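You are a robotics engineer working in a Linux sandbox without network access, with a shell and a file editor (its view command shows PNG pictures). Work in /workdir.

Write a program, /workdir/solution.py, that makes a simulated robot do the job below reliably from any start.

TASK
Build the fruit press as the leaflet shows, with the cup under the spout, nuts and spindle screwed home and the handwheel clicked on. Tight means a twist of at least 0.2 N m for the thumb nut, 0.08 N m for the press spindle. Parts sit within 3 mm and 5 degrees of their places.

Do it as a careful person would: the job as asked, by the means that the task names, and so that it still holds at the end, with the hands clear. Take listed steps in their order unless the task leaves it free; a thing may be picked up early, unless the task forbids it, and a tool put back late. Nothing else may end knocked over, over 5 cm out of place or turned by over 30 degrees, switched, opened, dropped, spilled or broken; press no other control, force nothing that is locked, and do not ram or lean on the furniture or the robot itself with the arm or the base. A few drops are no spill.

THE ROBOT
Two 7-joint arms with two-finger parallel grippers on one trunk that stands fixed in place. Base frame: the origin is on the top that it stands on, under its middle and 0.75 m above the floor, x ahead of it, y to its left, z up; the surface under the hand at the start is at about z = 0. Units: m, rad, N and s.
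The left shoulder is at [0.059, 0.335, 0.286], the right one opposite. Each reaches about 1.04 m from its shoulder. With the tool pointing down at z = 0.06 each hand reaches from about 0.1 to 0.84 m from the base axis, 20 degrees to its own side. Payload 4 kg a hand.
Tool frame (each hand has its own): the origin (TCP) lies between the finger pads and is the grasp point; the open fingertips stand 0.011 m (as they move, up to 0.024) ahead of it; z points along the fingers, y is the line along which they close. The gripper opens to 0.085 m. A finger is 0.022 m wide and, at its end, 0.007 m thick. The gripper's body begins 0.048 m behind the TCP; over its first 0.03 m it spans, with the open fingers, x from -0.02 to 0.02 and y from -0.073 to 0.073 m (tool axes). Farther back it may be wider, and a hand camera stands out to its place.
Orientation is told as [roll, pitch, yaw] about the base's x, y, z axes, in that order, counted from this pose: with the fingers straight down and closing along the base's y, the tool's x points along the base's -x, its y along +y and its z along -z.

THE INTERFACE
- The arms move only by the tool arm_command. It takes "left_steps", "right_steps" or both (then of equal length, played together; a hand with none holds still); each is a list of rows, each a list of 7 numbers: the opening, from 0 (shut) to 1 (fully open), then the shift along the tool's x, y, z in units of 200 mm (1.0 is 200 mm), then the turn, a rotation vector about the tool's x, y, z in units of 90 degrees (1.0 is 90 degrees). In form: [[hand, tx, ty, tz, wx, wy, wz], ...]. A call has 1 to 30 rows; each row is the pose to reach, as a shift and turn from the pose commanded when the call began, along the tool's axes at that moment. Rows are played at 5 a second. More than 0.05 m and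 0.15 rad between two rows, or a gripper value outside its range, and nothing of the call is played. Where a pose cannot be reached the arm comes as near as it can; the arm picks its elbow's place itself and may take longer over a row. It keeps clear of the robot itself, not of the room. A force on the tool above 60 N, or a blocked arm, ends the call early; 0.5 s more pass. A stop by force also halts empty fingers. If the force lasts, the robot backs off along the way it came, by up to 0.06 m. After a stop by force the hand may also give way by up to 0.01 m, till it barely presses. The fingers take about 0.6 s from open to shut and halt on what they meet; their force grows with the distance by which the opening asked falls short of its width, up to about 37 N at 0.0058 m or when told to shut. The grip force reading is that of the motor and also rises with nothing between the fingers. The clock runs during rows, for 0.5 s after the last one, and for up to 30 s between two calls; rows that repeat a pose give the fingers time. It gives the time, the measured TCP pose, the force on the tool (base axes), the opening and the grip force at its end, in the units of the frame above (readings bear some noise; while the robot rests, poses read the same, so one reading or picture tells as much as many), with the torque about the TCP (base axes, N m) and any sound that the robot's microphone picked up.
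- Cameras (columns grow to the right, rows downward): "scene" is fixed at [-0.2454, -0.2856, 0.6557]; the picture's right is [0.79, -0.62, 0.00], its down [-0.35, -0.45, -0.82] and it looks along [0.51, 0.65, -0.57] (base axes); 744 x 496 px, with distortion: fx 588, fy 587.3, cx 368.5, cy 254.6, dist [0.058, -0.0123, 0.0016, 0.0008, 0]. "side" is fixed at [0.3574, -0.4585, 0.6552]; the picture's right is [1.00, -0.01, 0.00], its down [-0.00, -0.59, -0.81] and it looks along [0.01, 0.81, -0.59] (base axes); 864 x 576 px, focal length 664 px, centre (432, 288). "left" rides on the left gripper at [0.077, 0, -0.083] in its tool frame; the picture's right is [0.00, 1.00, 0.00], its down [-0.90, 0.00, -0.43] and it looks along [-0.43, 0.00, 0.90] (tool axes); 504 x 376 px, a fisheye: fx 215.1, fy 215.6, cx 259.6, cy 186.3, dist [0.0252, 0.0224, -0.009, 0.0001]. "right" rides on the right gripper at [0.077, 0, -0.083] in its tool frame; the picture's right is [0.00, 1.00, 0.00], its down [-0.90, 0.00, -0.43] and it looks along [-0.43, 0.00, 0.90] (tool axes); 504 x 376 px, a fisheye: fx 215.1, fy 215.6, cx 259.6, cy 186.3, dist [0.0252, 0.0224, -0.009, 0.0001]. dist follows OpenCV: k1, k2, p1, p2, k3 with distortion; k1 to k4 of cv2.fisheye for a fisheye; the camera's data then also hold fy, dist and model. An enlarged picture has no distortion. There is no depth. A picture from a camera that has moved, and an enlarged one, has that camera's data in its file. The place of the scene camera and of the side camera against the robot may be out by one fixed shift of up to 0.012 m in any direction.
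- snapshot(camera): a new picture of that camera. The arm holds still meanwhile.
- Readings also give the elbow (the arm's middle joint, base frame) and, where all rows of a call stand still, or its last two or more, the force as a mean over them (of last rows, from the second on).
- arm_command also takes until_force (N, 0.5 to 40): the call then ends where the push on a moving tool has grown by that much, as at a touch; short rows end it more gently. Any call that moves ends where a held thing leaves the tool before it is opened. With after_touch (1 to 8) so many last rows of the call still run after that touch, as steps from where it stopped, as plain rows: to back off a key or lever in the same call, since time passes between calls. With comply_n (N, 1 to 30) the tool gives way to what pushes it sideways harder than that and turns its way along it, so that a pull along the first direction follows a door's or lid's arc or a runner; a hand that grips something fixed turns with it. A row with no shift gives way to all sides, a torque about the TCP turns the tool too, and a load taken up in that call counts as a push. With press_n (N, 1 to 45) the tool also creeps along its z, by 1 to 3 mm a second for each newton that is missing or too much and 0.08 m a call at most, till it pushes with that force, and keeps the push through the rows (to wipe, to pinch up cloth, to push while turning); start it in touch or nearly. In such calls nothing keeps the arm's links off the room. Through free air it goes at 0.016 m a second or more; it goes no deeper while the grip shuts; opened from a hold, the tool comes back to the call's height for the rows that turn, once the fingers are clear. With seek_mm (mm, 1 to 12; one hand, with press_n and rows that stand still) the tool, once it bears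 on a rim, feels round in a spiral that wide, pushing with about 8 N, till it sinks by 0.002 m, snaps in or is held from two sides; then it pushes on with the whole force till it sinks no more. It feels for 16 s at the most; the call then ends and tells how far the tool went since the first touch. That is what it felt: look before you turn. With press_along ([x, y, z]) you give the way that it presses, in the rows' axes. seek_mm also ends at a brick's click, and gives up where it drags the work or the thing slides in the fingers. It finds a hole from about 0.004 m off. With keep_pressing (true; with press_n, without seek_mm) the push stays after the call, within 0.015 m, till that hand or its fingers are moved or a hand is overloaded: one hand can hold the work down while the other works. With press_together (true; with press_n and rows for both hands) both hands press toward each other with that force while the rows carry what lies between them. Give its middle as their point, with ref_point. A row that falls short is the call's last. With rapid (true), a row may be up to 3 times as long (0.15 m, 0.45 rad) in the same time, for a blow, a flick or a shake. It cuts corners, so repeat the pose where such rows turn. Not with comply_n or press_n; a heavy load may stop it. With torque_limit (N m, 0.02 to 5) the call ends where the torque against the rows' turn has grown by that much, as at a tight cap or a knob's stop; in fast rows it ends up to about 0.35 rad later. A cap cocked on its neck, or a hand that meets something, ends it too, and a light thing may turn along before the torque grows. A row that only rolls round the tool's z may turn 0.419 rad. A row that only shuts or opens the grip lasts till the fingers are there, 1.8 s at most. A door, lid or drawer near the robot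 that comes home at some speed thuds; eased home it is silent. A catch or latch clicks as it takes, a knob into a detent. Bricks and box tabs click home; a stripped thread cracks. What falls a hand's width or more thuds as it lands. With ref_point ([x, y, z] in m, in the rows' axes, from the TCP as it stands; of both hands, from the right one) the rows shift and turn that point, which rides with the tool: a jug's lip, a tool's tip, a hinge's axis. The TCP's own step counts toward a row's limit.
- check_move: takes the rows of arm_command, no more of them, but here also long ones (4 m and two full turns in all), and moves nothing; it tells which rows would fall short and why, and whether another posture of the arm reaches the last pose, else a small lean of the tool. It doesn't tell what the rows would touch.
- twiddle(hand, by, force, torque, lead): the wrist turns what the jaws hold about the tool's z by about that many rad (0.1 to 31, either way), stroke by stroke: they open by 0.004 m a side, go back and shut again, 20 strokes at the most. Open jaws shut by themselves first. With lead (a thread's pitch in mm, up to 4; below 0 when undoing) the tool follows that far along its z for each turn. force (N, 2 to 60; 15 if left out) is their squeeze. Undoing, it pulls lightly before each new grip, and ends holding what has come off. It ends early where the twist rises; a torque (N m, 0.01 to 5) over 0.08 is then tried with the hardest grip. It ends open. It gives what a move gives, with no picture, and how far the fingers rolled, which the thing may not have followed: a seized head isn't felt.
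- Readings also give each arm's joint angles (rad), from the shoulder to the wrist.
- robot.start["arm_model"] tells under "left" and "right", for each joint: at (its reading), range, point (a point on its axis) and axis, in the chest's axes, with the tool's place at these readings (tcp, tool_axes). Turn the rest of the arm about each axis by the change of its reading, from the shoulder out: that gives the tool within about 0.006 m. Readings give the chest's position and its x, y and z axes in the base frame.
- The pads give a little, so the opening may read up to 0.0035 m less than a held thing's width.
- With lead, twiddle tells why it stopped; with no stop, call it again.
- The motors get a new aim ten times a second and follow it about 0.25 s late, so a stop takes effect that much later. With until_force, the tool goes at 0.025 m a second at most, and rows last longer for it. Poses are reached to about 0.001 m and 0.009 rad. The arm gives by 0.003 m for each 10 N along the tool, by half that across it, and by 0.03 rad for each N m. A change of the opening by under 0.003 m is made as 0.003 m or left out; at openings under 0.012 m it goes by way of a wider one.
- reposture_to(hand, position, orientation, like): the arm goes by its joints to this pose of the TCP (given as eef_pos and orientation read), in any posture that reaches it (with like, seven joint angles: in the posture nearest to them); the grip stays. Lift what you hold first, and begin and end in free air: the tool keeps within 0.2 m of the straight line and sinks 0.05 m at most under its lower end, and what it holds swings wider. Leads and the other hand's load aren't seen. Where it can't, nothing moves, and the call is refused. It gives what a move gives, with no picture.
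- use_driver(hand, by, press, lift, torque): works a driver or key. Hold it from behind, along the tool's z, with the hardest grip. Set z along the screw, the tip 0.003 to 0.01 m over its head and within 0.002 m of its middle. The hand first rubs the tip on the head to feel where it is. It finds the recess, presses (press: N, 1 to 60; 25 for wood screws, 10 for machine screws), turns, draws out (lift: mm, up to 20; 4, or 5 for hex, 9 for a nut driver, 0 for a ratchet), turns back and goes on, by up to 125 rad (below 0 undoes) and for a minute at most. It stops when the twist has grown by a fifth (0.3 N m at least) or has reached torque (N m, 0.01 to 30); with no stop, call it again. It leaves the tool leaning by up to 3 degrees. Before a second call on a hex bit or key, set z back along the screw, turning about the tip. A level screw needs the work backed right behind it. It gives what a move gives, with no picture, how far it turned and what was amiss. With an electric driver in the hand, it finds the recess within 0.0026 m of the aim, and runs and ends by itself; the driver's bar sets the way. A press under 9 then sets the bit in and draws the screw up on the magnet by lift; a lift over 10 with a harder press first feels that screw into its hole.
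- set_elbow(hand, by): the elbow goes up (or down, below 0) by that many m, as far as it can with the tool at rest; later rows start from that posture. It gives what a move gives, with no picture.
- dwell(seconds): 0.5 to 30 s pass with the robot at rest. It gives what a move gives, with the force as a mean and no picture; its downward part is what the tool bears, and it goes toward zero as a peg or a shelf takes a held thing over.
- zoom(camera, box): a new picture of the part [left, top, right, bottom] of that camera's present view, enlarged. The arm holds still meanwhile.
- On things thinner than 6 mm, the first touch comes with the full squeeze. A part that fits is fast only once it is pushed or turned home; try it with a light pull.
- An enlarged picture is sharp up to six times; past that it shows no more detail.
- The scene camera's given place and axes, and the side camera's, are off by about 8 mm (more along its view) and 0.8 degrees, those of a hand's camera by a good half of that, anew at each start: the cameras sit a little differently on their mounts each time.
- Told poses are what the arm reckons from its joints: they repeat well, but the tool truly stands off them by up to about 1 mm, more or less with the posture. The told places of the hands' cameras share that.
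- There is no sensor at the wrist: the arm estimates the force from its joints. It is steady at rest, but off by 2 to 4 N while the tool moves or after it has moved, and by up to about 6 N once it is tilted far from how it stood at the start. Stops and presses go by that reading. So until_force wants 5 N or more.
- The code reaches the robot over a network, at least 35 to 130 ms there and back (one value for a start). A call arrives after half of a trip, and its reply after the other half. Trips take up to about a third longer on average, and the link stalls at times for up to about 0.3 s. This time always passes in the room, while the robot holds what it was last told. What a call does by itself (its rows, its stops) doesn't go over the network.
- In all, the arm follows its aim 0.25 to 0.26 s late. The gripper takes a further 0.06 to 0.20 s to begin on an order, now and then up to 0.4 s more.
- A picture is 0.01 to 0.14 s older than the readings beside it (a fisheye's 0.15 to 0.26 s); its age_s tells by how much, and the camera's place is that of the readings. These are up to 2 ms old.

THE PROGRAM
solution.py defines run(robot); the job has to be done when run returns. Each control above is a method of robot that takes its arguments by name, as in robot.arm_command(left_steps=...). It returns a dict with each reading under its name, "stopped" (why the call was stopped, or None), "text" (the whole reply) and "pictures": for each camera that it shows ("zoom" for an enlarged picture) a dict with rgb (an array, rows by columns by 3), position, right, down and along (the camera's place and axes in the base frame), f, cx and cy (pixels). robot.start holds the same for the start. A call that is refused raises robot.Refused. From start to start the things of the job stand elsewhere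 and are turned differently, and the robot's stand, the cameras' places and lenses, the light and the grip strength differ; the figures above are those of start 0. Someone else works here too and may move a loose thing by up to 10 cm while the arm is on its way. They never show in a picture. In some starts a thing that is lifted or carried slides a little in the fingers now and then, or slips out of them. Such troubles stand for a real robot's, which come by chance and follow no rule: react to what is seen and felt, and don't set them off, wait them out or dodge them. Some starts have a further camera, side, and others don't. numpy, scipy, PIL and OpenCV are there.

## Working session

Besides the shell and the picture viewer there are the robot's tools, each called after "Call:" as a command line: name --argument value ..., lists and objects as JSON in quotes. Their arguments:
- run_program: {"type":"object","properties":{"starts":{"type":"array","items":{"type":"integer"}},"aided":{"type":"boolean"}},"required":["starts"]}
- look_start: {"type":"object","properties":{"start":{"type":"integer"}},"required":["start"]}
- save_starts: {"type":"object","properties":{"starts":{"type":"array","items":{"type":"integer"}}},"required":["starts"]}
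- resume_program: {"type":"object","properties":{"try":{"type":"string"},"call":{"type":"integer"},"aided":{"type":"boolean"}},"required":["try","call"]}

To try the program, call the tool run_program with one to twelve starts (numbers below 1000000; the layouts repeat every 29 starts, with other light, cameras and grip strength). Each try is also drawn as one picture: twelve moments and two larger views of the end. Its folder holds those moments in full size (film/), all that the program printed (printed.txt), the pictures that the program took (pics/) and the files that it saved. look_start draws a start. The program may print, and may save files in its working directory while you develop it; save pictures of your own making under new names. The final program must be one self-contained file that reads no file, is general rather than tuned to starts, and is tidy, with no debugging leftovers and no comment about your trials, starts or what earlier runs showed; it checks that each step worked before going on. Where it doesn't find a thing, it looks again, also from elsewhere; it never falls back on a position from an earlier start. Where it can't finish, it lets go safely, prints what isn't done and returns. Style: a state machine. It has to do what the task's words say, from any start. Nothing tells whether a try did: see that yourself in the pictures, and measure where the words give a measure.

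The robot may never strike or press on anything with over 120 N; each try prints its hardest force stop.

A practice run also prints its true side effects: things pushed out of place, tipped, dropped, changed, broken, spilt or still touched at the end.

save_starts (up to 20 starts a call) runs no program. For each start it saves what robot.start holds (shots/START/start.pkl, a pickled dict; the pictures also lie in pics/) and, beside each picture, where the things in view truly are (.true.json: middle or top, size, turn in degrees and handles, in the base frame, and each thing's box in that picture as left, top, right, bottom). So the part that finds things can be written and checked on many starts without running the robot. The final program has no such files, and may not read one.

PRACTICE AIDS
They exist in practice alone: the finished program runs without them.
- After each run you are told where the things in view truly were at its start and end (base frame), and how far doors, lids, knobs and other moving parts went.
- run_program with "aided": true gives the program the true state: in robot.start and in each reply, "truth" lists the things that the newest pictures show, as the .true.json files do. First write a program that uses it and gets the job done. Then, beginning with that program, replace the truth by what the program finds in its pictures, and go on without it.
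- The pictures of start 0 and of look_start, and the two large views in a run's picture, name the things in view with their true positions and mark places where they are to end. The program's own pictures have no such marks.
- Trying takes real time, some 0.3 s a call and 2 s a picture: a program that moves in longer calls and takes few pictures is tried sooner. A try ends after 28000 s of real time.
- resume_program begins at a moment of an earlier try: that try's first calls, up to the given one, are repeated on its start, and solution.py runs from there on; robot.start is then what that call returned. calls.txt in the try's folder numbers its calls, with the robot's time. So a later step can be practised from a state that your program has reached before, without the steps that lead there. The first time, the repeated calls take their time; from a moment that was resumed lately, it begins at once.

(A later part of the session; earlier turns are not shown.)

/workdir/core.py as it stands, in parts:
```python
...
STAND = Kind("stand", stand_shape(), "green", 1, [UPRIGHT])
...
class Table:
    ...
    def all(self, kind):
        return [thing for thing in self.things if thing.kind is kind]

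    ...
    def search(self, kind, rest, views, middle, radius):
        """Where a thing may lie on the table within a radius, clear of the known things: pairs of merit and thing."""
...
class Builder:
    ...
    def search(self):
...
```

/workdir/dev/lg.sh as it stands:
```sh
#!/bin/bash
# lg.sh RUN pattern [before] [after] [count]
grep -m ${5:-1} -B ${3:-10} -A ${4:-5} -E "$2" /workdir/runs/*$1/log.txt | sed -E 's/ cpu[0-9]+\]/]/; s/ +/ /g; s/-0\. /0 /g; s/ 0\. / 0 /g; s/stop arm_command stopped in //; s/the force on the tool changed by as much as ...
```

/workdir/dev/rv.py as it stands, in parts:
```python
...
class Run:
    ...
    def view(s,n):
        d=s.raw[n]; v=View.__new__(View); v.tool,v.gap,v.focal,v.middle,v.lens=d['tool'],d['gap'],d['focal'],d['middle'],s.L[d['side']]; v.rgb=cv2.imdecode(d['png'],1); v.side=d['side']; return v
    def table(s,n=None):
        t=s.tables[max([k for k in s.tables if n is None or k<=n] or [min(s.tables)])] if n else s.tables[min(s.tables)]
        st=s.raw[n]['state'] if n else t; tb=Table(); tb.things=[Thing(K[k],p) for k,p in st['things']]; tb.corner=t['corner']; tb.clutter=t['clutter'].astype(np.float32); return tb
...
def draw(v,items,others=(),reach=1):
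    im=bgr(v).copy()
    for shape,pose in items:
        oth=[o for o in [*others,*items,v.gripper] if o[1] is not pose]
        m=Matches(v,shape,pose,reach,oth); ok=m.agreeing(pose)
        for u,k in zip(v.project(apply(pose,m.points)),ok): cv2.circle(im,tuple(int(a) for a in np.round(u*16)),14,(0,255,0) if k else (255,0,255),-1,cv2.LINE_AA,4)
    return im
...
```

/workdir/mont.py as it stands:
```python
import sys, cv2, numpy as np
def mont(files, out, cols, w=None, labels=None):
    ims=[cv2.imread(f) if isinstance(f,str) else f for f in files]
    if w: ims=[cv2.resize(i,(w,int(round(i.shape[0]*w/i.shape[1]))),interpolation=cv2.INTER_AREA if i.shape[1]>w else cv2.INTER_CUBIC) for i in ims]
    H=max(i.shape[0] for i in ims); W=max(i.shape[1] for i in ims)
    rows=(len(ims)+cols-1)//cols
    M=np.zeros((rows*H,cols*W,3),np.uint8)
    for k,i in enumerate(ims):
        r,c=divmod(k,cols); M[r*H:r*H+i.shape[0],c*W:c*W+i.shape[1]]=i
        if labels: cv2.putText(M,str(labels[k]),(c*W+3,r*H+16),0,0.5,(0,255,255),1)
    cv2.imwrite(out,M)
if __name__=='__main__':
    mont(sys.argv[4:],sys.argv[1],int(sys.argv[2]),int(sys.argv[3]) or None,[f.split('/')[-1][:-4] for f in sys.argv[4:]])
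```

```bash
cd /workdir && dev/lg.sh 027_start2 "EXC" 22 32; dev/lg.sh 027_start11 "EXC" 26 3; python3 dev/rv.py 027_start34 104 138 r103
```

```text
[442 c278] CHOOSE stave 3 right
[442 c278] plan stave 4 left cost 0.4 w 8 lean 0 0 [ 320.1 -210.7 12.9 0 -0.1 84.3] [439.2 49.9 63.5 0.1 0.1 123.6]
[442 c278] APPROACH stave 4 right
[452 c283] v88 measure stave OK [1.0] d [-0.9 -1.6 -0.3 -0.1 0.1 -0.2] -> [ 321.6 -211.8 12.6 -0.1 0 84.1]
[452 c283] GRIP stave 4 left
[459 c289] v89 measure stave OK [1.0] d [-0.6 0.3 -0.4 -0.1 0.5 0.1] -> [ 321.3 -212.4 12.2 -0.3 0.4 84.3]
[470 c297] CARRY stave 4 left
[470 c298] v90 measure stave OK [0.83] d [ 1.1 -0.3 -0.6 0 -0.1 -0.9] -> [ 321.7 -210.9 46.4 -0.3 0.2 83.4]
[477 c301] SEAT stave 4 left
[477 c302] v91 base pan OK 0.98 d [-0.7 0.4 -0.2 0 0. -0.5] -> [ 407. 27.6 59.4 0.1 0 -176.9]
[477 c303] v92 measure stave OK [0.88] d [-2.3 -0.4 -0.6 -0.5 1.9 0.5] -> [440.7 48.1 115. -0.4 2. 123.8]
[485 c309] v93 base pan OK 0.95 d [-0.3 -0.4 0.1 0 0 -0.1] -> [ 407.2 28. 59.4 0.1 0 -177. ]
[485 c310] v94 measure stave OK [0.75] d [ 0.3 0.7 -0.3 0.8 0 -0.6] -> [439.9 48.9 84.9 1.3 -0.1 122.4]
[493 c316] row 7 (left hand): TOUCH None
[494 c318] v95 measure stave OK [0.8] d [-0.6 -0.9 0.3 -1. 0.3 0.9] -> [440.9 49.6 90.6 -0.7 0.7 123.6]
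[501 c324] v96 base pan OK 0.94 d [ 0.5 0.2 -0.2 0 0. -0.1] -> [ 406.7 27.8 59.2 0.1 0 -177.1]
[501 c325] v97 measure stave OK [0.75] d [-1.5 -0.6 0.8 -0.7 0.7 0.6] -> [441.7 48.3 86.1 -0.4 1. 123.3]
[509 c331] row 7 (left hand): TOUCH None
[510 c333] v98 measure stave OK [0.62] d [-0.6 -1.5 0.4 -1.5 0.2 0.1] -> [440.7 49.9 90.6 -1.3 0.2 122.9]
[514 c337] v99 base pan OK 0.94 d [-0.1 0 -0.1 0 0 0 ] -> [ 406.9 27.8 59.2 0.1 0 -177.1]
[514 c338] v100 measure stave OK [0.6] d [-0.7 -1.4 0.4 -1.1 0.3 -0.6] -> [441.3 49.6 85.6 -1.2 0.5 122.4]
[522 c344] row 6 (left hand): TOUCH None
[524 c345] EXC Setback the stave 4 does not go into its place
[524 c345] RECOVER stave 4 left
[525 c346] CARRY stave 4 left
[525 c347] v101 measure stave OK [0.54] d [ 0 -1.4 0 -1.2 0 -0.2] -> [441.8 50.4 109.9 -1.3 -0.1 122.4]
[532 c350] PUT_DOWN stave 4 left
[532 c351] v102 measure stave FAIL [0.35] d [ 0 0. 0 0 0 -0.] -> [ 320.2 -210.6 37.7 -0.1 -0.2 84.6]
[539 c357] row 4 (left hand): TOUCH None
[539 c357] CHECK stave 4 left
[542 c360] v103 measure stave FAIL [0.0] d [ 0 0. 0 0 0 0.] -> [ 319.9 -210.5 23.3 -0.1 -0.2 84.1]
[542 c360] SEARCH stave 4 left
[562 c366] adopt True stave 0.77 [ 329.4 -219.5 4.1 90. 0 85.7] next ['0.47', '0.45']
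[562 c366] CHOOSE stave 4 left
[562 c366] plan stave 4 right cost 39.1 w 36 lean 30 60 RELAY [ 399.2 -224.7 4.1 -90. 0 85.7] [534.7 319.9 70. 180. 0 90. ]
[562 c366] APPROACH stave 4 left
[598 c371] v107 measure stave OK [0.86] d [-0.5 0 2.1 0 -0.2 0 ] -> [ 397.1 -225. 4.1 -90. 0 85.9]
[598 c371] GRIP stave 4 right
[607 c377] v108 measure stave OK [0.66] d [ 0.6 0.1 -0.8 0 -2. 0 ] -> [ 397.9 -224.4 4. -90. 0 87.9]
[618 c385] CARRY stave 4 right
[618 c386] v109 measure stave OK [0.68] d [-0.2 1. 1.9 10.7 1.1 -0.2] -> [ 395.9 -224.9 36.7 -79.2 0 86.8]
[631 c390] PUT_DOWN stave 4 right
[631 c391] v110 measure stave OK [1.0] d [ 0.1 0 0.1 -0.1 -0.1 0.2] -> [534.3 320.3 94.5 179.8 0 89.8]
[640 c397] row 9 (right hand): TOUCH None
[640 c397] CHECK stave 4 right
[643 c400] v111 measure stave OK [1.0] d [-0.6 -1.4 2.2 -1.1 0.1 -0.1] -> [534. 320.4 68.7 179.7 0 90.2]
[643 c400] CHOOSE stave 4 right
[643 c400] plan stave 4 left cost 0.7 w 8 lean 0 0 [534.4 320.4 -1.3 -0.3 0 90.2] [440. 49.2 63.1 0.1 0.1 122.9]
[643 c400] APPROACH stave 4 right
[661 c407] v112 measure stave OK [1.0] d [ 0.7 1.3 -0.1 0 0 0 ] -> [533.1 321.1 -1.4 -0.3 0 90.2]
[661 c407] GRIP stave 4 left
[668 c413] v113 measure stave OK [0.99] d [ 0.3 -0.1 -0.1 0 0 0 ] -> [533.2 321.5 -1.5 -0.3 0 90.2]
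[680 c421] CARRY stave 4 left
[680 c422] v114 measure stave OK [0.93] d [ 0.6 0 -0.7 0.3 0.7 -1.2] -> [533.1 322.1 32.8 -0.1 0.7 89. ]
[686 c424] SEAT stave 4 left
[787 c580] v166 measure stave OK [0.86] d [ 0 0.2 -0.4 0.1 0.3 0.2] -> [ 442.5 385.5 84.2 0.2 0.1 -119.9]
[796 c586] CHECK stave 3 left
[800 c589] v167 measure stave OK [0.77] d [-0.2 0.2 0.2 0.4 0.3 -0.5] -> [ 444.8 385.5 63.3 0.8 0.5 -120.8]
[800 c589] CHOOSE stave 3 left
[800 c589] CHOOSE stave 3 left
[800 c589] plan stave 4 left cost 0.9 w 8 lean 0 0 [318.4 129.9 12.3 0 0 81.5] [443. 425.2 63.3 -0.1 0 119.9]
[800 c589] APPROACH stave 4 left
[811 c594] v168 measure stave OK [1.0] d [-1.7 1.7 -0.2 -0.5 -0.3 -0.3] -> [316.5 128.4 12.1 -0.5 -0.3 81.3]
[811 c594] GRIP stave 4 left
[818 c600] v169 measure stave OK [0.99] d [-0.4 0.9 -0.4 0.5 0.3 0.5] -> [315.6 128.2 11.7 0 0 81.8]
[830 c608] CARRY stave 4 left
[830 c609] v170 measure stave OK [0.89] d [-2.9 1.1 0 0.9 2.7 0.4] -> [313.6 126. 46.5 0.9 2.7 82.2]
[838 c612] SEAT stave 4 left
[838 c613] v171 base pan OK 0.97 d [-0.2 -0.4 0 0 0 0.1] -> [ 409. 405.9 59.3 -0.1 0.1 -180. ]
[838 c614] v172 measure stave OK [0.81] d [-0.8 0.8 0.3 0.8 0.5 -0.9] -> [442.7 423.6 116.1 0.7 0.4 119. ]
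[844 c619] v173 base pan OK 0.98 d [-0.1 0.3 0.1 0 0 0 ] -> [ 409. 405.6 59.4 -0.1 0.1 -180. ]
[844 c620] v174 measure stave OK [0.66] d [ 0.4 -1. -0.3 -1.3 -0.1 1.1] -> [444.1 426.5 84.9 -1.6 0.1 121.2]
[853 c626] row 7 (left hand): TOUCH None
[854 c628] v175 measure stave OK [0.73] d [ 0.3 0.5 0 0.3 -0.3 0.5] -> [442.4 425.7 89.6 0.1 -0.6 120.3]
[860 c633] v176 base pan OK 0.95 d [0 -0.3 -0.1 0 0. 0 ] -> [ 409.1 405.9 59.3 -0.1 0.1 -180. ]
[860 c634] v177 measure stave OK [0.74] d [-0.4 -0.2 0.3 0 0.2 -0.6] -> [443.7 425.5 85.9 -0.2 0 119.6]
[868 c640] row 7 (left hand): TOUCH None
[870 c642] v178 measure stave OK [0.73] d [ 0.1 0.1 -0.1 0.1 -0.1 0.2] -> [442.6 426.5 90. -0.2 -0.1 120.2]
[876 c648] v179 base pan OK 0.94 d [0 0 0 0 0 0.] -> [ 409.1 405.9 59.3 -0.1 0.1 -179.9]
[876 c649] v180 measure stave OK [0.73] d [-0.2 -0.1 0.2 0 0.1 -0.3] -> [443.5 426. 85.8 -0.2 0 120.2]
[884 c655] row 7 (left hand): TOUCH None
[886 c656] EXC Setback the stave 4 does not go into its place
[886 c656] RECOVER stave 4 left
[887 c657] CARRY stave 4 left
[887 c658] v181 measure stave OK [0.85] d [-0.6 0.8 0.4 0.9 0.2 -0.9] -> [443. 423.9 110.6 0.7 0.2 119.3]
```

View /workdir/tmp/m.png

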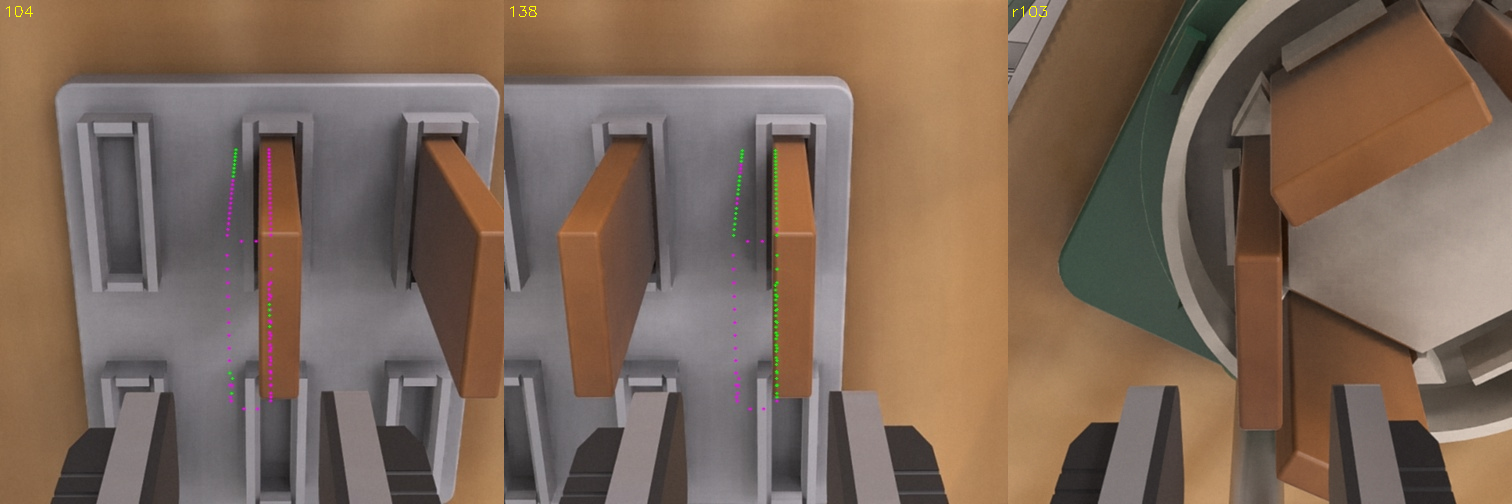

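```bash
cd /workdir && python3 dev/rv.py 027_start2 90 92 94 97 100 102 && cp tmp/m.png tmp/m1.png;  python3 dev/rv.py 027_start11 170 174 180
```

```text
(no output)
```

View /workdir/tmp/m1.png

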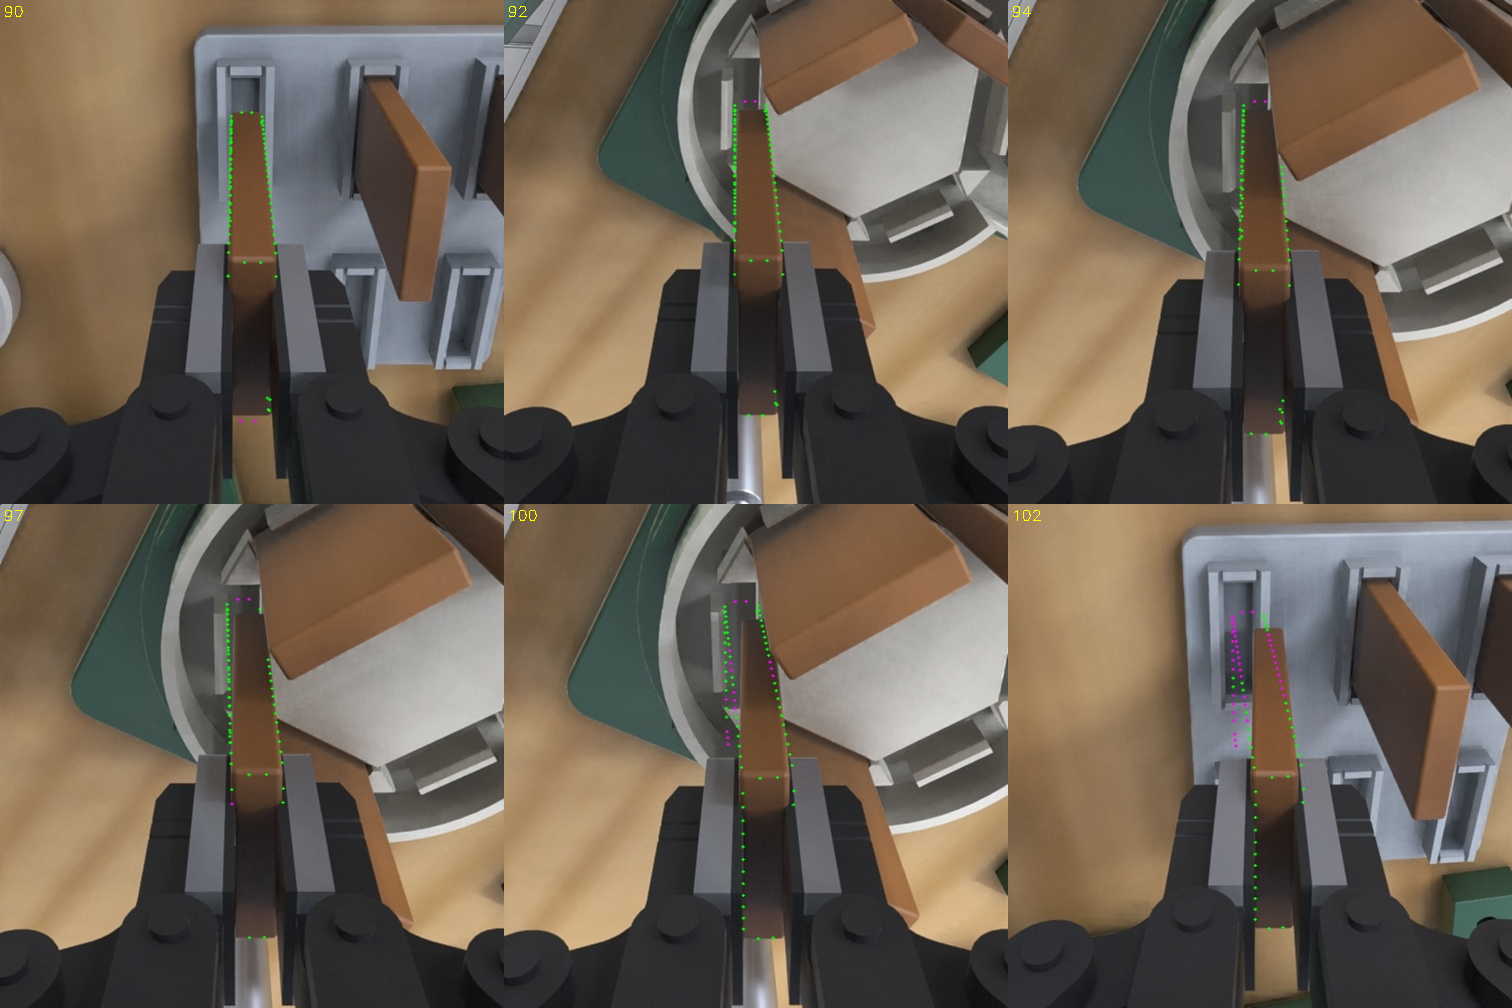

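View /workdir/tmp/m.png

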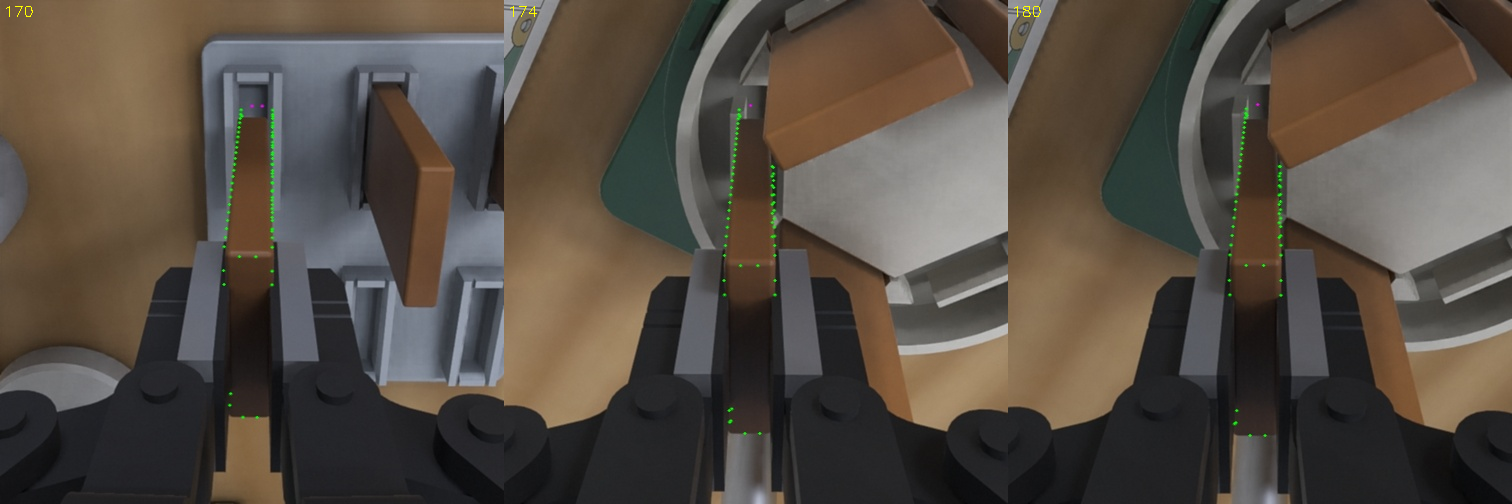

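```bash
cd /workdir && dev/lg.sh 027_start2 "hoop does not" 26 22; echo;  dev/lg.sh 027_start9 "EXC" 34 30
```

```text
[813 c531] v140 measure stave OK [0.78] d [-1. 0.1 -0.7 -0.1 1. 0.5] -> [371.2 44.5 84.5 -0.2 1.3 64.2]
[822 c537] CHECK stave 6 left
[826 c540] v141 measure stave OK [0.96] d [-0.2 0.1 0.1 -0.4 0.3 0.1] -> [372. 45.4 63.8 -0.5 0.6 63.8]
[826 c540] CHOOSE stave 6 left
[826 c540] CHOOSE stave 6 left
[826 c540] plan hoop right cost 4.6 w 12 lean 0 0 [194.1 217.1 -0.3 0 0 -51.6] [407.3 28.4 120.5 -0.1 -0.1 -56.3]
[826 c540] APPROACH hoop left
[840 c546] v142 measure hoop OK [0.93] d [ 0.2 -1.3 -0.2 0 0. 0 ] -> [193.2 216.1 -0.5 0 0 -51.5]
[840 c546] GRIP hoop right
[849 c552] v143 measure hoop OK [0.9] d [-0.1 -0.5 0.1 0 0 0 ] -> [192.8 215.9 -0.3 0 0 -51.5]
[858 c558] CARRY hoop right
[858 c559] v144 measure hoop OK [0.79] d [0 -0.2 -0.1 0 0 0 ] -> [193. 215.7 34.6 0 0 -51.5]
[864 c562] SEAT hoop right
[864 c563] v145 base pan OK 0.89 d [ 1. 0.1 0.4 0 0 0. ] -> [ 406.3 28. 59.9 0.1 0 -176.2]
[864 c564] v146 measure hoop OK [0.81] d [ 0 0.1 0.1 0.2 0.2 0 ] -> [407.2 28.3 170.2 0.3 0.1 -56.1]
[872 c570] v147 base pan OK 0.93 d [ 0.1 0 -0.3 0 0 -0.1] -> [ 406.2 28. 59.7 0.1 0 -176.3]
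[872 c571] v148 measure hoop OK [0.82] d [ 0 0 0.1 -0.1 0 0 ] -> [406.7 28.4 140.4 -0.1 -0.2 -56.4]
[881 c577] row 9 (right hand): TOUCH None
[882 c579] v149 measure hoop OK [0.83] d [-1.2 0.6 2.9 3. 5.8 0.1] -> [405.6 29.2 147.1 3.2 6.3 -55.8]
[888 c585] v150 base pan OK 0.90 d [ 0 0.2 0 0 0 -0.1] -> [ 406.2 27.8 59.7 0.1 0 -176.4]
[888 c586] v151 measure hoop OK [0.87] d [ 0 -0.1 -0.1 0 -0.1 0 ] -> [406.4 28.1 138.5 0.1 -0.4 -56.4]
[896 c592] row 6 (right hand): TOUCH None
[898 c594] v152 measure hoop OK [0.87] d [-0.1 0 0.3 -0.1 0.4 0.1] -> [405.3 28.1 144.8 -0.4 0.1 -56.4]
[904 c600] v153 base pan OK 0.91 d [-0.1 0.1 0 0 0 0 ] -> [ 406.3 27.8 59.6 0.1 0 -176.4]
[904 c601] v154 measure hoop OK [0.85] d [ 0 0. -0.1 0 -0.2 -0.1] -> [405.6 27.9 139.4 0.3 -0.2 -55.9]
[911 c606] row 6 (right hand): TOUCH None
[912 c607] EXC Setback the hoop does not go into its place
[912 c607] RECOVER hoop right
[913 c608] CARRY hoop right
[913 c609] v155 measure hoop OK [0.83] d [0 -0.1 0.2 -0.1 0.2 0.1] -> [406. 27.7 164.2 -0.3 0.2 -56.3]
[920 c612] PUT_DOWN hoop right
[920 c613] v156 measure hoop OK [0.77] d [ 0.4 -2.9 6.7 -5.6 -3.4 -1.4] -> [192.8 223. 53.3 -4.6 -2.4 -52.6]
[922 c614] row 5 (right hand): TOUCH None
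[922 c614] EXC Setback the hand touched something on its way
[922 c614] RECOVER hoop right
[923 c615] CARRY hoop right
[923 c616] v157 measure hoop FAIL [0.22] d [ 0 0. 0 0 0 0.] -> [192.6 222.7 57.8 -2.5 -1.1 -52.5]
[925 c617] PUT_DOWN hoop right
[925 c618] v158 measure hoop FAIL [0.26] d [ 0 0. 0 0. 0 -0.] -> [193.8 219.5 34.4 0.3 0.1 -51.5]
[926 c619] row 4 (right hand): TOUCH None
[926 c619] EXC Setback the hand touched something on its way
[926 c619] RECOVER hoop right
[928 c620] CARRY hoop right
[928 c621] v159 measure hoop FAIL [0.28] d [0. 0 0. 0 0. 0.] -> [195.2 223.4 52.5 1. 0.6 -51.4]
[929 c622] PUT_DOWN hoop right
[929 c623] v160 measure hoop FAIL [0.23] d [0 0 0. 0 0 -0.] -> [194.1 219.2 31.6 0.1 0.2 -51.4]
[931 c624] row 4 (right hand): TOUCH None
[931 c624] EXC Setback the hand touched something on its way
[931 c624] RECOVER hoop right

[1408 c785] plan spindle right cost 23.7 w 54 lean 15 15 RELAY [ 405.9 -349.9 14. 90. 45. 163.4] [ 428.1 -189.4 14. 90. 75. -45. ]
[1408 c785] APPROACH spindle right
[1424 c791] v207 measure spindle OK [0.94, 0.67] d [-0.1 0 -0.7 0.2 -0.2 0 ] -> [ 405.8 -350.6 14. 90. 45. 163.2]
[1424 c791] GRIP spindle right
[1433 c797] v208 measure spindle OK [0.84] d [ 0.1 -0.2 0.1 0 0 0 ] -> [ 405.9 -350.6 13.8 90. 45. 163.2]
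[1440 c801] CARRY spindle right
[1440 c802] v209 measure spindle OK [0.71] d [ 0.1 -0.4 0 -0.4 -0.3 0 ] -> [ 406.2 -350.5 48.1 89.4 45. 162.8]
[1451 c805] PUT_DOWN spindle right
[1451 c806] v210 measure spindle OK [0.7] d [ 2.5 0.3 0.9 0.2 -1.2 0 ] -> [ 427.9 -190.6 36.3 85.7 75.3 -49.6]
[1457 c809] row 9 (right hand): TOUCH None
[1457 c809] CHECK spindle right
[1460 c812] v211 measure spindle OK [0.85] d [-0.9 1.4 -1. 0 0.3 0 ] -> [ 429.3 -189.1 13.2 91.6 74.9 -43.3]
[1460 c812] CHOOSE spindle right
[1460 c812] plan spindle left cost 11.8 w 28 lean 30 60 [ 429.3 -189.1 13.2 -180. 89.6 45.1] [381.7 -37.4 171.2 -0.1 0.1 -3.9]
[1460 c812] APPROACH spindle right
[1484 c821] v212 measure spindle OK [0.8, 0.71] d [-0.1 0.3 0.5 -2.2 0 0 ] -> [ 429.2 -189.8 13.3 180. 89.6 47.4]
[1484 c821] GRIP spindle left
[1490 c824] v213 measure spindle OK [0.85] d [-0.2 0.2 0 0.6 0 0. ] -> [ 429.3 -189.9 13.4 180. 89.6 46.7]
[1498 c829] CARRY spindle left
[1498 c830] v214 measure spindle OK [0.95] d [ 4. -0.2 0.6 -0.2 -1.5 0 ] -> [ 428.9 -190. 44.2 0.4 88.8 -132.6]
[1513 c834] SEAT spindle left
[1513 c835] v215 base yoke OK 0.99 d [-1.7 -2. 0.5 0 0. 0.2] -> [384. -38.6 165.1 0.1 0.1 101.2]
[1513 c836] v216 measure spindle OK [1.0] d [-5.6 0.3 -1. 0.4 2.9 0 ] -> [376.1 -36.1 223.9 0.4 3.1 -4.1]
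[1521 c842] v217 base yoke OK 1.00 d [ 0 0.4 0.6 0 0. 0 ] -> [383.6 -38.7 165.7 0.1 0.1 101.2]
[1521 c843] v218 measure spindle OK [0.99] d [-0.7 -0.3 -0.1 -0.4 0.3 0 ] -> [382.7 -38.7 196.1 -0.6 0.9 -4.1]
[1529 c849] row 6 (left hand): TOUCH None
[1531 c851] v219 measure spindle OK [0.98] d [0 0.2 0 0.2 0.1 0 ] -> [383.4 -39.4 201.2 -0.1 0.1 -3.7]
[1533 c854] v220 base yoke OK 1.00 d [ 0.3 0.4 -0.1 0 0 -0.1] -> [383.2 -38.5 165.5 0.1 0.1 101.1]
[1533 c855] v221 measure spindle OK [1.0] d [-0.1 -0.1 0 -0.1 0.1 0 ] -> [383.6 -38.6 196.3 -0.3 0.1 -3.7]
[1542 c861] row 6 (left hand): TOUCH None
[1543 c863] v222 measure spindle OK [1.0] d [-0.1 -0.1 0 0 0.2 0 ] -> [383.3 -39.3 200.4 -0.2 0 -4.2]
[1549 c868] v223 base yoke OK 1.00 d [-0.1 0.1 0.1 0 0 0 ] -> [383.1 -38.6 165.6 0.1 0.1 101.1]
[1549 c869] v224 measure spindle OK [1.0] d [ 0.1 0.1 0 0.1 0 0 ] -> [383.2 -38.7 196. -0.1 0 -3.7]
[1557 c875] row 7 (left hand): TOUCH None
[1559 c876] EXC Setback the spindle does not go into its place
[1559 c876] RECOVER spindle left
[1560 c877] CARRY spindle left
[1560 c878] v225 measure spindle OK [1.0] d [0 0.1 0 0.1 0 0 ] -> [383.3 -38.6 220.6 0.1 0.1 -4.2]
[1574 c881] PUT_DOWN spindle left
[1574 c882] v226 measure spindle OK [0.99] d [ 1.8 -0.4 -0.1 -0.4 -2.7 0 ] -> [ 429. -188.8 36.3 1.7 87.8 -132.8]
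[1578 c884] row 9 (left hand): TOUCH None
[1578 c884] CHECK spindle left
[1581 c887] v227 measure spindle OK [0.93] d [ 0 0. -0.1 0.1 -0.2 0 ] -> [ 429.5 -189.5 14.3 -150.8 90. 74.1]
[1581 c887] CHOOSE spindle left
[1581 c887] plan spindle left cost 11.8 w 28 lean 30 60 [ 429.5 -189.5 14.3 180. 90. 44.9] [383.1 -38.6 172.3 -0.1 0.1 -3.9]
[1581 c887] APPROACH spindle left
[1583 c889] v228 measure spindle OK [0.82, 0.67] d [ 0 0 0 -1.9 0 0 ] -> [ 429.5 -189.5 14.3 -180. 90. 46.8]
[1583 c889] GRIP spindle left
[1592 c895] v229 measure spindle OK [0.78] d [ 0 -0.2 0.5 0.1 0 0. ] -> [ 429. -189.7 14.3 -180. 90. 46.7]
[1599 c899] CARRY spindle left
[1599 c900] v230 measure spindle OK [0.93] d [ 5. 0.1 0.7 -0.1 -1.3 0 ] -> [ 428.2 -190. 44.3 0.9 88.7 -132.3]
[1614 c904] SEAT spindle left
[1614 c905] v231 base yoke OK 1.00 d [-0.2 -0.3 -0.3 0 0. 0.1] -> [383.5 -38.7 165.2 0.1 0.1 101.2]
[1614 c906] v232 measure spindle OK [0.96] d [-4.5 0.3 -1.3 0.5 0.7 0 ] -> [379. -38.1 224.1 0.3 1. -3.8]
[1622 c912] v233 base yoke OK 0.99 d [ 0.2 0 0.2 0 0 -0.1] -> [383.4 -38.5 165.5 0.2 0.1 101.1]
[1622 c913] v234 measure spindle OK [0.96] d [-1.9 -0.2 0.1 -0.3 2.6 0 ] -> [381.3 -38.4 195.5 -0.7 3. -3.6]
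[1631 c919] row 11 (left hand): TOUCH None
[1631 c919] CHECK spindle left
[1635 c922] v235 measure spindle OK [0.98] d [1.1 0.1 0.1 0.2 0.3 0 ] -> [382.7 -38.6 172.2 -0.2 0.4 -4. ]
[1635 c922] CHOOSE spindle left
[1635 c922] SCREW spindle left
[1644 c927] v236 base yoke OK 1.00 d [ 0.3 1.3 -0.2 0 0 0.1] -> [382.2 -38.5 165.3 0.1 0.1 101.2]
[1644 c928] v237 measure spindle OK [0.95] d [ 0.9 0.6 -0.5 0.4 -0.5 0 ] -> [382.3 -38.1 171.5 0.2 -0.1 -4. ]
[1651 c934] v238 measure spindle OK [0.93] d [ 0.2 -0.2 -0.2 -0.1 -0.1 0 ] -> [382.5 -38.3 171.4 0 -0.3 -4. ]
[1670 c941] v239 measure spindle OK [0.91] d [ 0 0 -0.9 0 0 0 ] -> [382.6 -38.3 170.5 0 -0.3 -4. ]
```

```bash
cd /workdir && python3 dev/rv.py 027_start2 148 149 156 r157 && cp tmp/m.png tmp/m1.png;  python3 dev/rv.py 027_start9 214 216 218 234 236 235; python3 - <<'EOF'
import cv2,numpy as np
a=cv2.imread('/workdir/tmp/m1.png'); b=cv2.imread('/workdir/tmp/m.png')
out=np.r_[a[:504],b]; out[:504,1008:]=a[504:,:504]; cv2.imwrite('/workdir/tmp/m.png',cv2.resize(out,None,fx=.85,fy=.85,interpolation=cv2.INTER_AREA))
EOF
```

```text
(no output)
```

View /workdir/tmp/m.png

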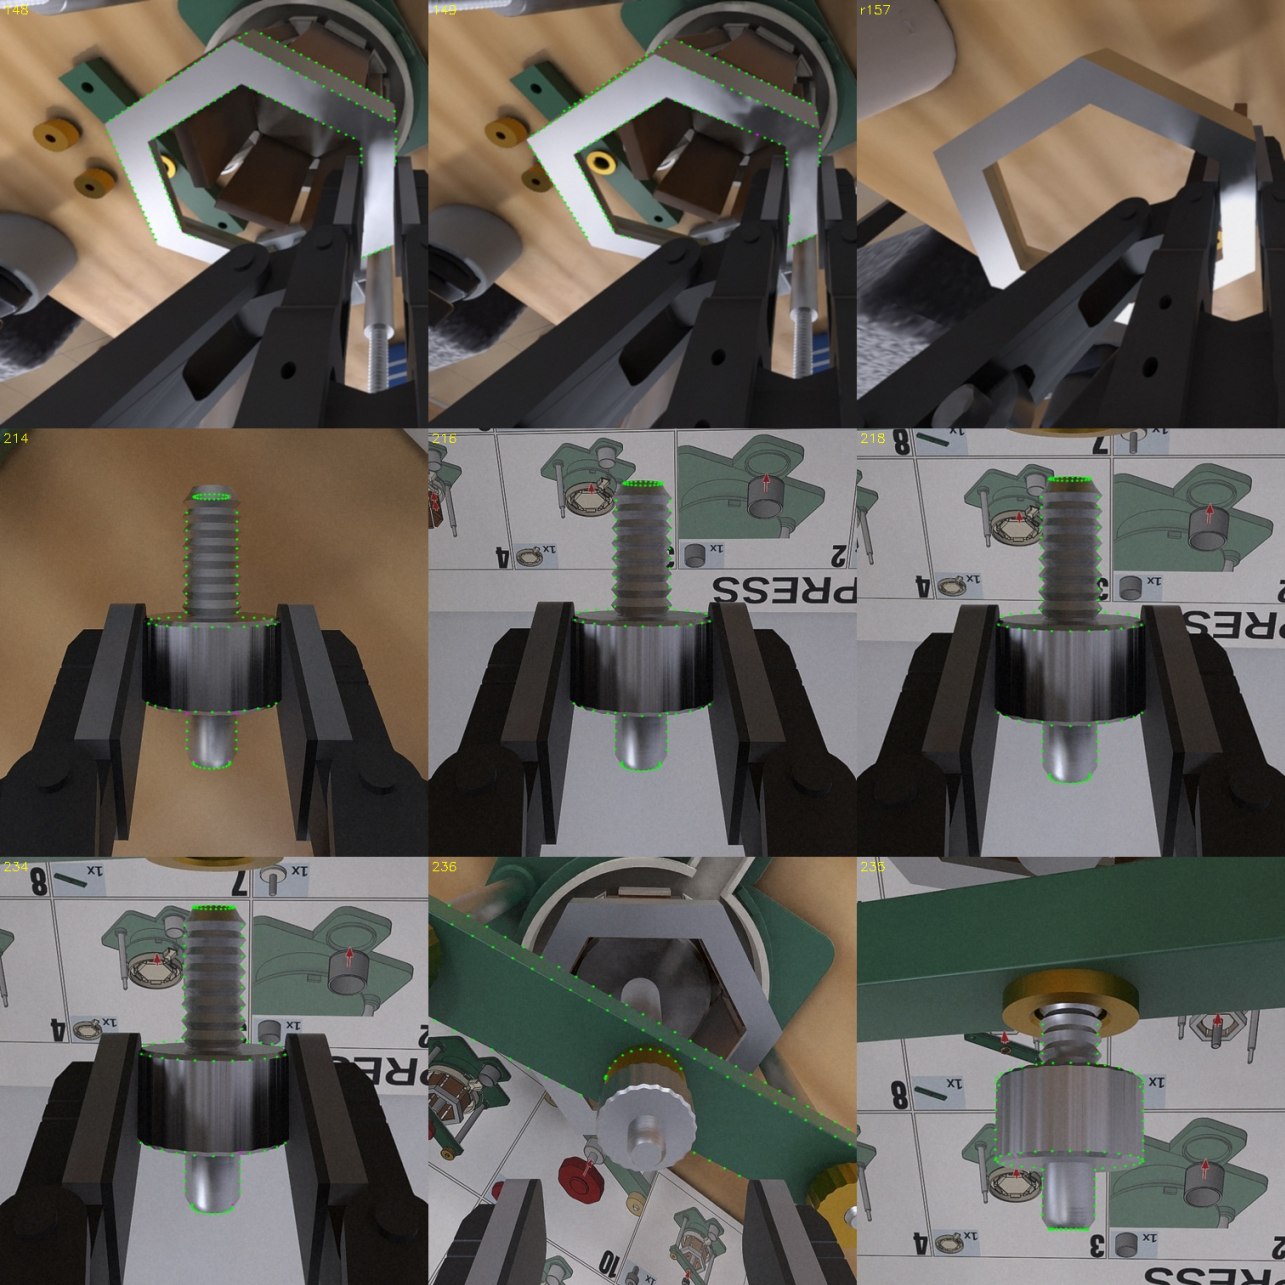

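```bash
cd /workdir && grep -h "adopt.*pan\|lens" runs/027_start3/log.txt | cut -c1-200; python3 - <<'EOF'
import re,glob,collections,numpy as np
M=collections.defaultdict(list)
for f in glob.glob('/workdir/runs/027*/log.txt'):
    st=''
    for l in open(f):
        m=re.match(r'\[.*?\] ([A-Z_]+) ',l)
        if m: st=m[1]
        m=re.search(r'measure (\w+) OK \[([\d.]+)',l)
        if m: M[m[1],st if st in('CARRY','SEAT','CHECK','SCREW') else 'TABLE'].append(float(m[2]))
        m=re.search(r'base (\w+) OK ([\d.]+)',l)
        if m: M[m[1],'BASE'].append(float(m[2]))
k0=None
for k in sorted(M):
    print(('\n'+k[0] if k[0]!=k0 else ''),k[1],'%.2f/%.2f'%(min(M[k]),np.median(M[k])),end=''); k0=k[0]
EOF
echo; dev/lg.sh 027_start11 "Slipped" 8 6; dev/lg.sh 027_start2 "Gimbal|SEARCH spindle" 14 6
```

```text
[129 c79 cpu23]   lens [-1.8  3.4 11.5  3.4  2.   0.8] [ -1.5   2.8   2.1  13.3  -8.2 -40.3] [356.1  -8.1  -0.8  -0.1   0.1 179.6] [685.  467.5]
[129 c79 cpu30]   adopt True pan 0.95 [371.9 186.4   0.6  -0.1   0.1 176.6] next ['0.88', '0.87']

cup CARRY 0.55/0.63 CHECK 0.89/0.93 SEAT 0.59/0.69 TABLE 0.70/0.86
handwheel CARRY 0.82/0.87 CHECK 0.63/0.73 SEAT 0.42/0.90 TABLE 0.94/0.97
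hoop BASE 0.53/0.98 CARRY 0.75/0.80 CHECK 0.49/0.96 SEAT 0.77/0.83 TABLE 0.68/0.90
nut CARRY 0.51/0.69 CHECK 0.67/0.86 SCREW 0.82/0.90 SEAT 0.59/0.90 TABLE 0.49/0.93
pan BASE 0.87/0.96 CARRY 0.84/0.86 CHECK 0.91/0.99 SEAT 0.84/0.85 TABLE 0.41/0.97
plunger CARRY 0.96/0.99 CHECK 0.68/0.90 SEAT 0.87/0.96 TABLE 0.93/0.96
spindle CARRY 0.71/0.91 CHECK 0.85/0.98 SCREW 0.90/0.94 SEAT 0.90/0.99 TABLE 0.70/0.80
stand BASE 0.71/0.91
stave CARRY 0.44/0.88 CHECK 0.46/0.94 SEAT 0.48/0.83 TABLE 0.44/0.94
yoke BASE 0.91/0.99 CARRY 0.82/0.89 CHECK 0.87/0.90 SEAT 0.74/0.85 TABLE 0.88/0.90
[1619 c1097] APPROACH stave 4 left
[1630 c1101] v301 measure stave OK [1.0] d [-1.4 0.2 -1.7 0 0 0 ] -> [418.4 704.8 3. -90. 0 146.3]
[1630 c1101] GRIP stave 4 left
[1635 c1103] v302 measure stave OK [0.99] d [ 0.2 0.2 0.1 0 0 0 ] -> [418.2 704.8 2.8 -90. 0 146.3]
[1647 c1111] CARRY stave 4 left
[1647 c1112] v303 measure stave OK [1.0] d [-0.1 -0.1 -0.2 -0.5 -0.3 0.1] -> [418.5 705.1 38. -90.5 0.1 146.6]
[1654 c1115] REFUSED reposture_to it found no way there; nothing moved [0.19, 0.54, 1.41, 2.03, 1.59, -0.29, -2.1] [-0.35, 0.67, 0.9, 1.97, 0.66, 0.21, -1.5]
[1657 c1117] stop reposture_to stopped (left hand): the held thing left the tool; the commanded pose is now the measured heard thud
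[1657 c1117] EXC Slipped the part slipped out of the fingers
[1657 c1117] RECOVER stave 4 left
[1659 c1118] CHOOSE stave 4 left
[1659 c1118] SEARCH stave 4 left
[1673 c1123] adopt True stave 0.75 [275.8 905.4 3.9 90. 0 63.1] next []
[1673 c1123] CHOOSE stave 4 left
[1673 c1123] FINISH stave 4 left
[1733 c1033] v262 measure nut OK [0.98] d [-0.1 -1.1 -0.6 -0.2 0.3 0 ] -> [ 412.2 -56.1 182.1 -0.4 -0.5 -146.4]
[1733 c1033] CHOOSE thumb nut 2 right
[1733 c1033] plan spindle left cost 14.0 w 28 lean 6 6 RELAY [ 128.1 -147.2 14. 0 -90. 99.5] [192.7 11.4 14. 90. -90. 0 ]
[1733 c1033] APPROACH spindle right
[1748 c1039] v263 measure spindle OK [0.84, 0.59] d [-0.2 1.5 1.1 -1.5 0 0 ] -> [ 126.9 -148.5 13.8 -0.1 -90. 98.1]
[1748 c1039] GRIP spindle left
[1757 c1045] v264 measure spindle OK [0.74] d [-0.2 -0.8 -0.3 0 0 0 ] -> [ 127.6 -148.1 13.6 0 -90. 98. ]
[1768 c1053] CARRY spindle left
[1768 c1054] v265 measure spindle OK [0.82] d [-0.9 0 -0.9 -0.1 -0.3 0 ] -> [ 127.3 -147.8 48.3 179.7 -89.6 -81.9]
[1771 c1055] PUT_DOWN spindle left
[1771 c1056] v266 measure spindle OK [0.82] d [-0.1 0 -0.2 -0.1 -0.1 0 ] -> [192.8 12.3 38.9 127.1 -89.6 -37.2]
[1780 c1062] row 9 (left hand): TOUCH None
[1780 c1062] CHECK spindle left
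[1783 c1065] v267 measure spindle FAIL [0.2] d [ 0 0 0 0 0 0.] -> [192.9 10.7 12.5 -81.5 -89.5 171.4]
[1783 c1065] SEARCH spindle left
[1802 c1071] adopt True spindle 0.78 [200.6 10. 12.2 -0.4 90. -89.5] next []
[1802 c1071] CHOOSE spindle left
[1802 c1071] plan spindle left cost 11.7 w 28 lean 30 60 [200.6 10. 12.2 0 -90. 90.9] [407.2 25.4 171.3 -0.1 -0.2 48.8]
[1802 c1071] APPROACH spindle left
[1810 c1073] v271 measure spindle OK [0.79, 0.49] d [ 0.1 0 -1.1 -0.7 0 0 ] -> [200.6 11.1 12.2 0 -90. 90.1]
[1810 c1073] GRIP spindle left
```

```bash
cd /workdir && export OMP_NUM_THREADS=1 OPENCV_FOR_THREADS_NUM=1; cat > dev/t7.py <<'EOF'
from rv import *
R=Run('027_start3'); n=min(R.tables); ns=list(range(n-15,n+1)); S=R.table().all(STAND)[0]
ims=[]
for k in ns[:8]:
    v=R.view(k); print(k,v.side,round(v.gap)); ims.append(draw(v,[S.body] if (k-ns[0])%2==0 else [v.gripper]))
mont(ims[::2]+ims[1::2],'/workdir/tmp/m.png',4,378)
EOF
python3 dev/t7.py; head -2 runs/027_start3/log.txt
```

```text
32 right 85
33 right 85
34 right 50
35 right 50
36 right 20
37 right 20
38 right 85
39 right 85
[0 c0 cpu1] SURVEY  left
[46 c43 cpu14]   adopt True stand 0.83 [353.8 -16.6  -1.2   0.1   0.1 178.8] next ['0.67', '0.57']
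```

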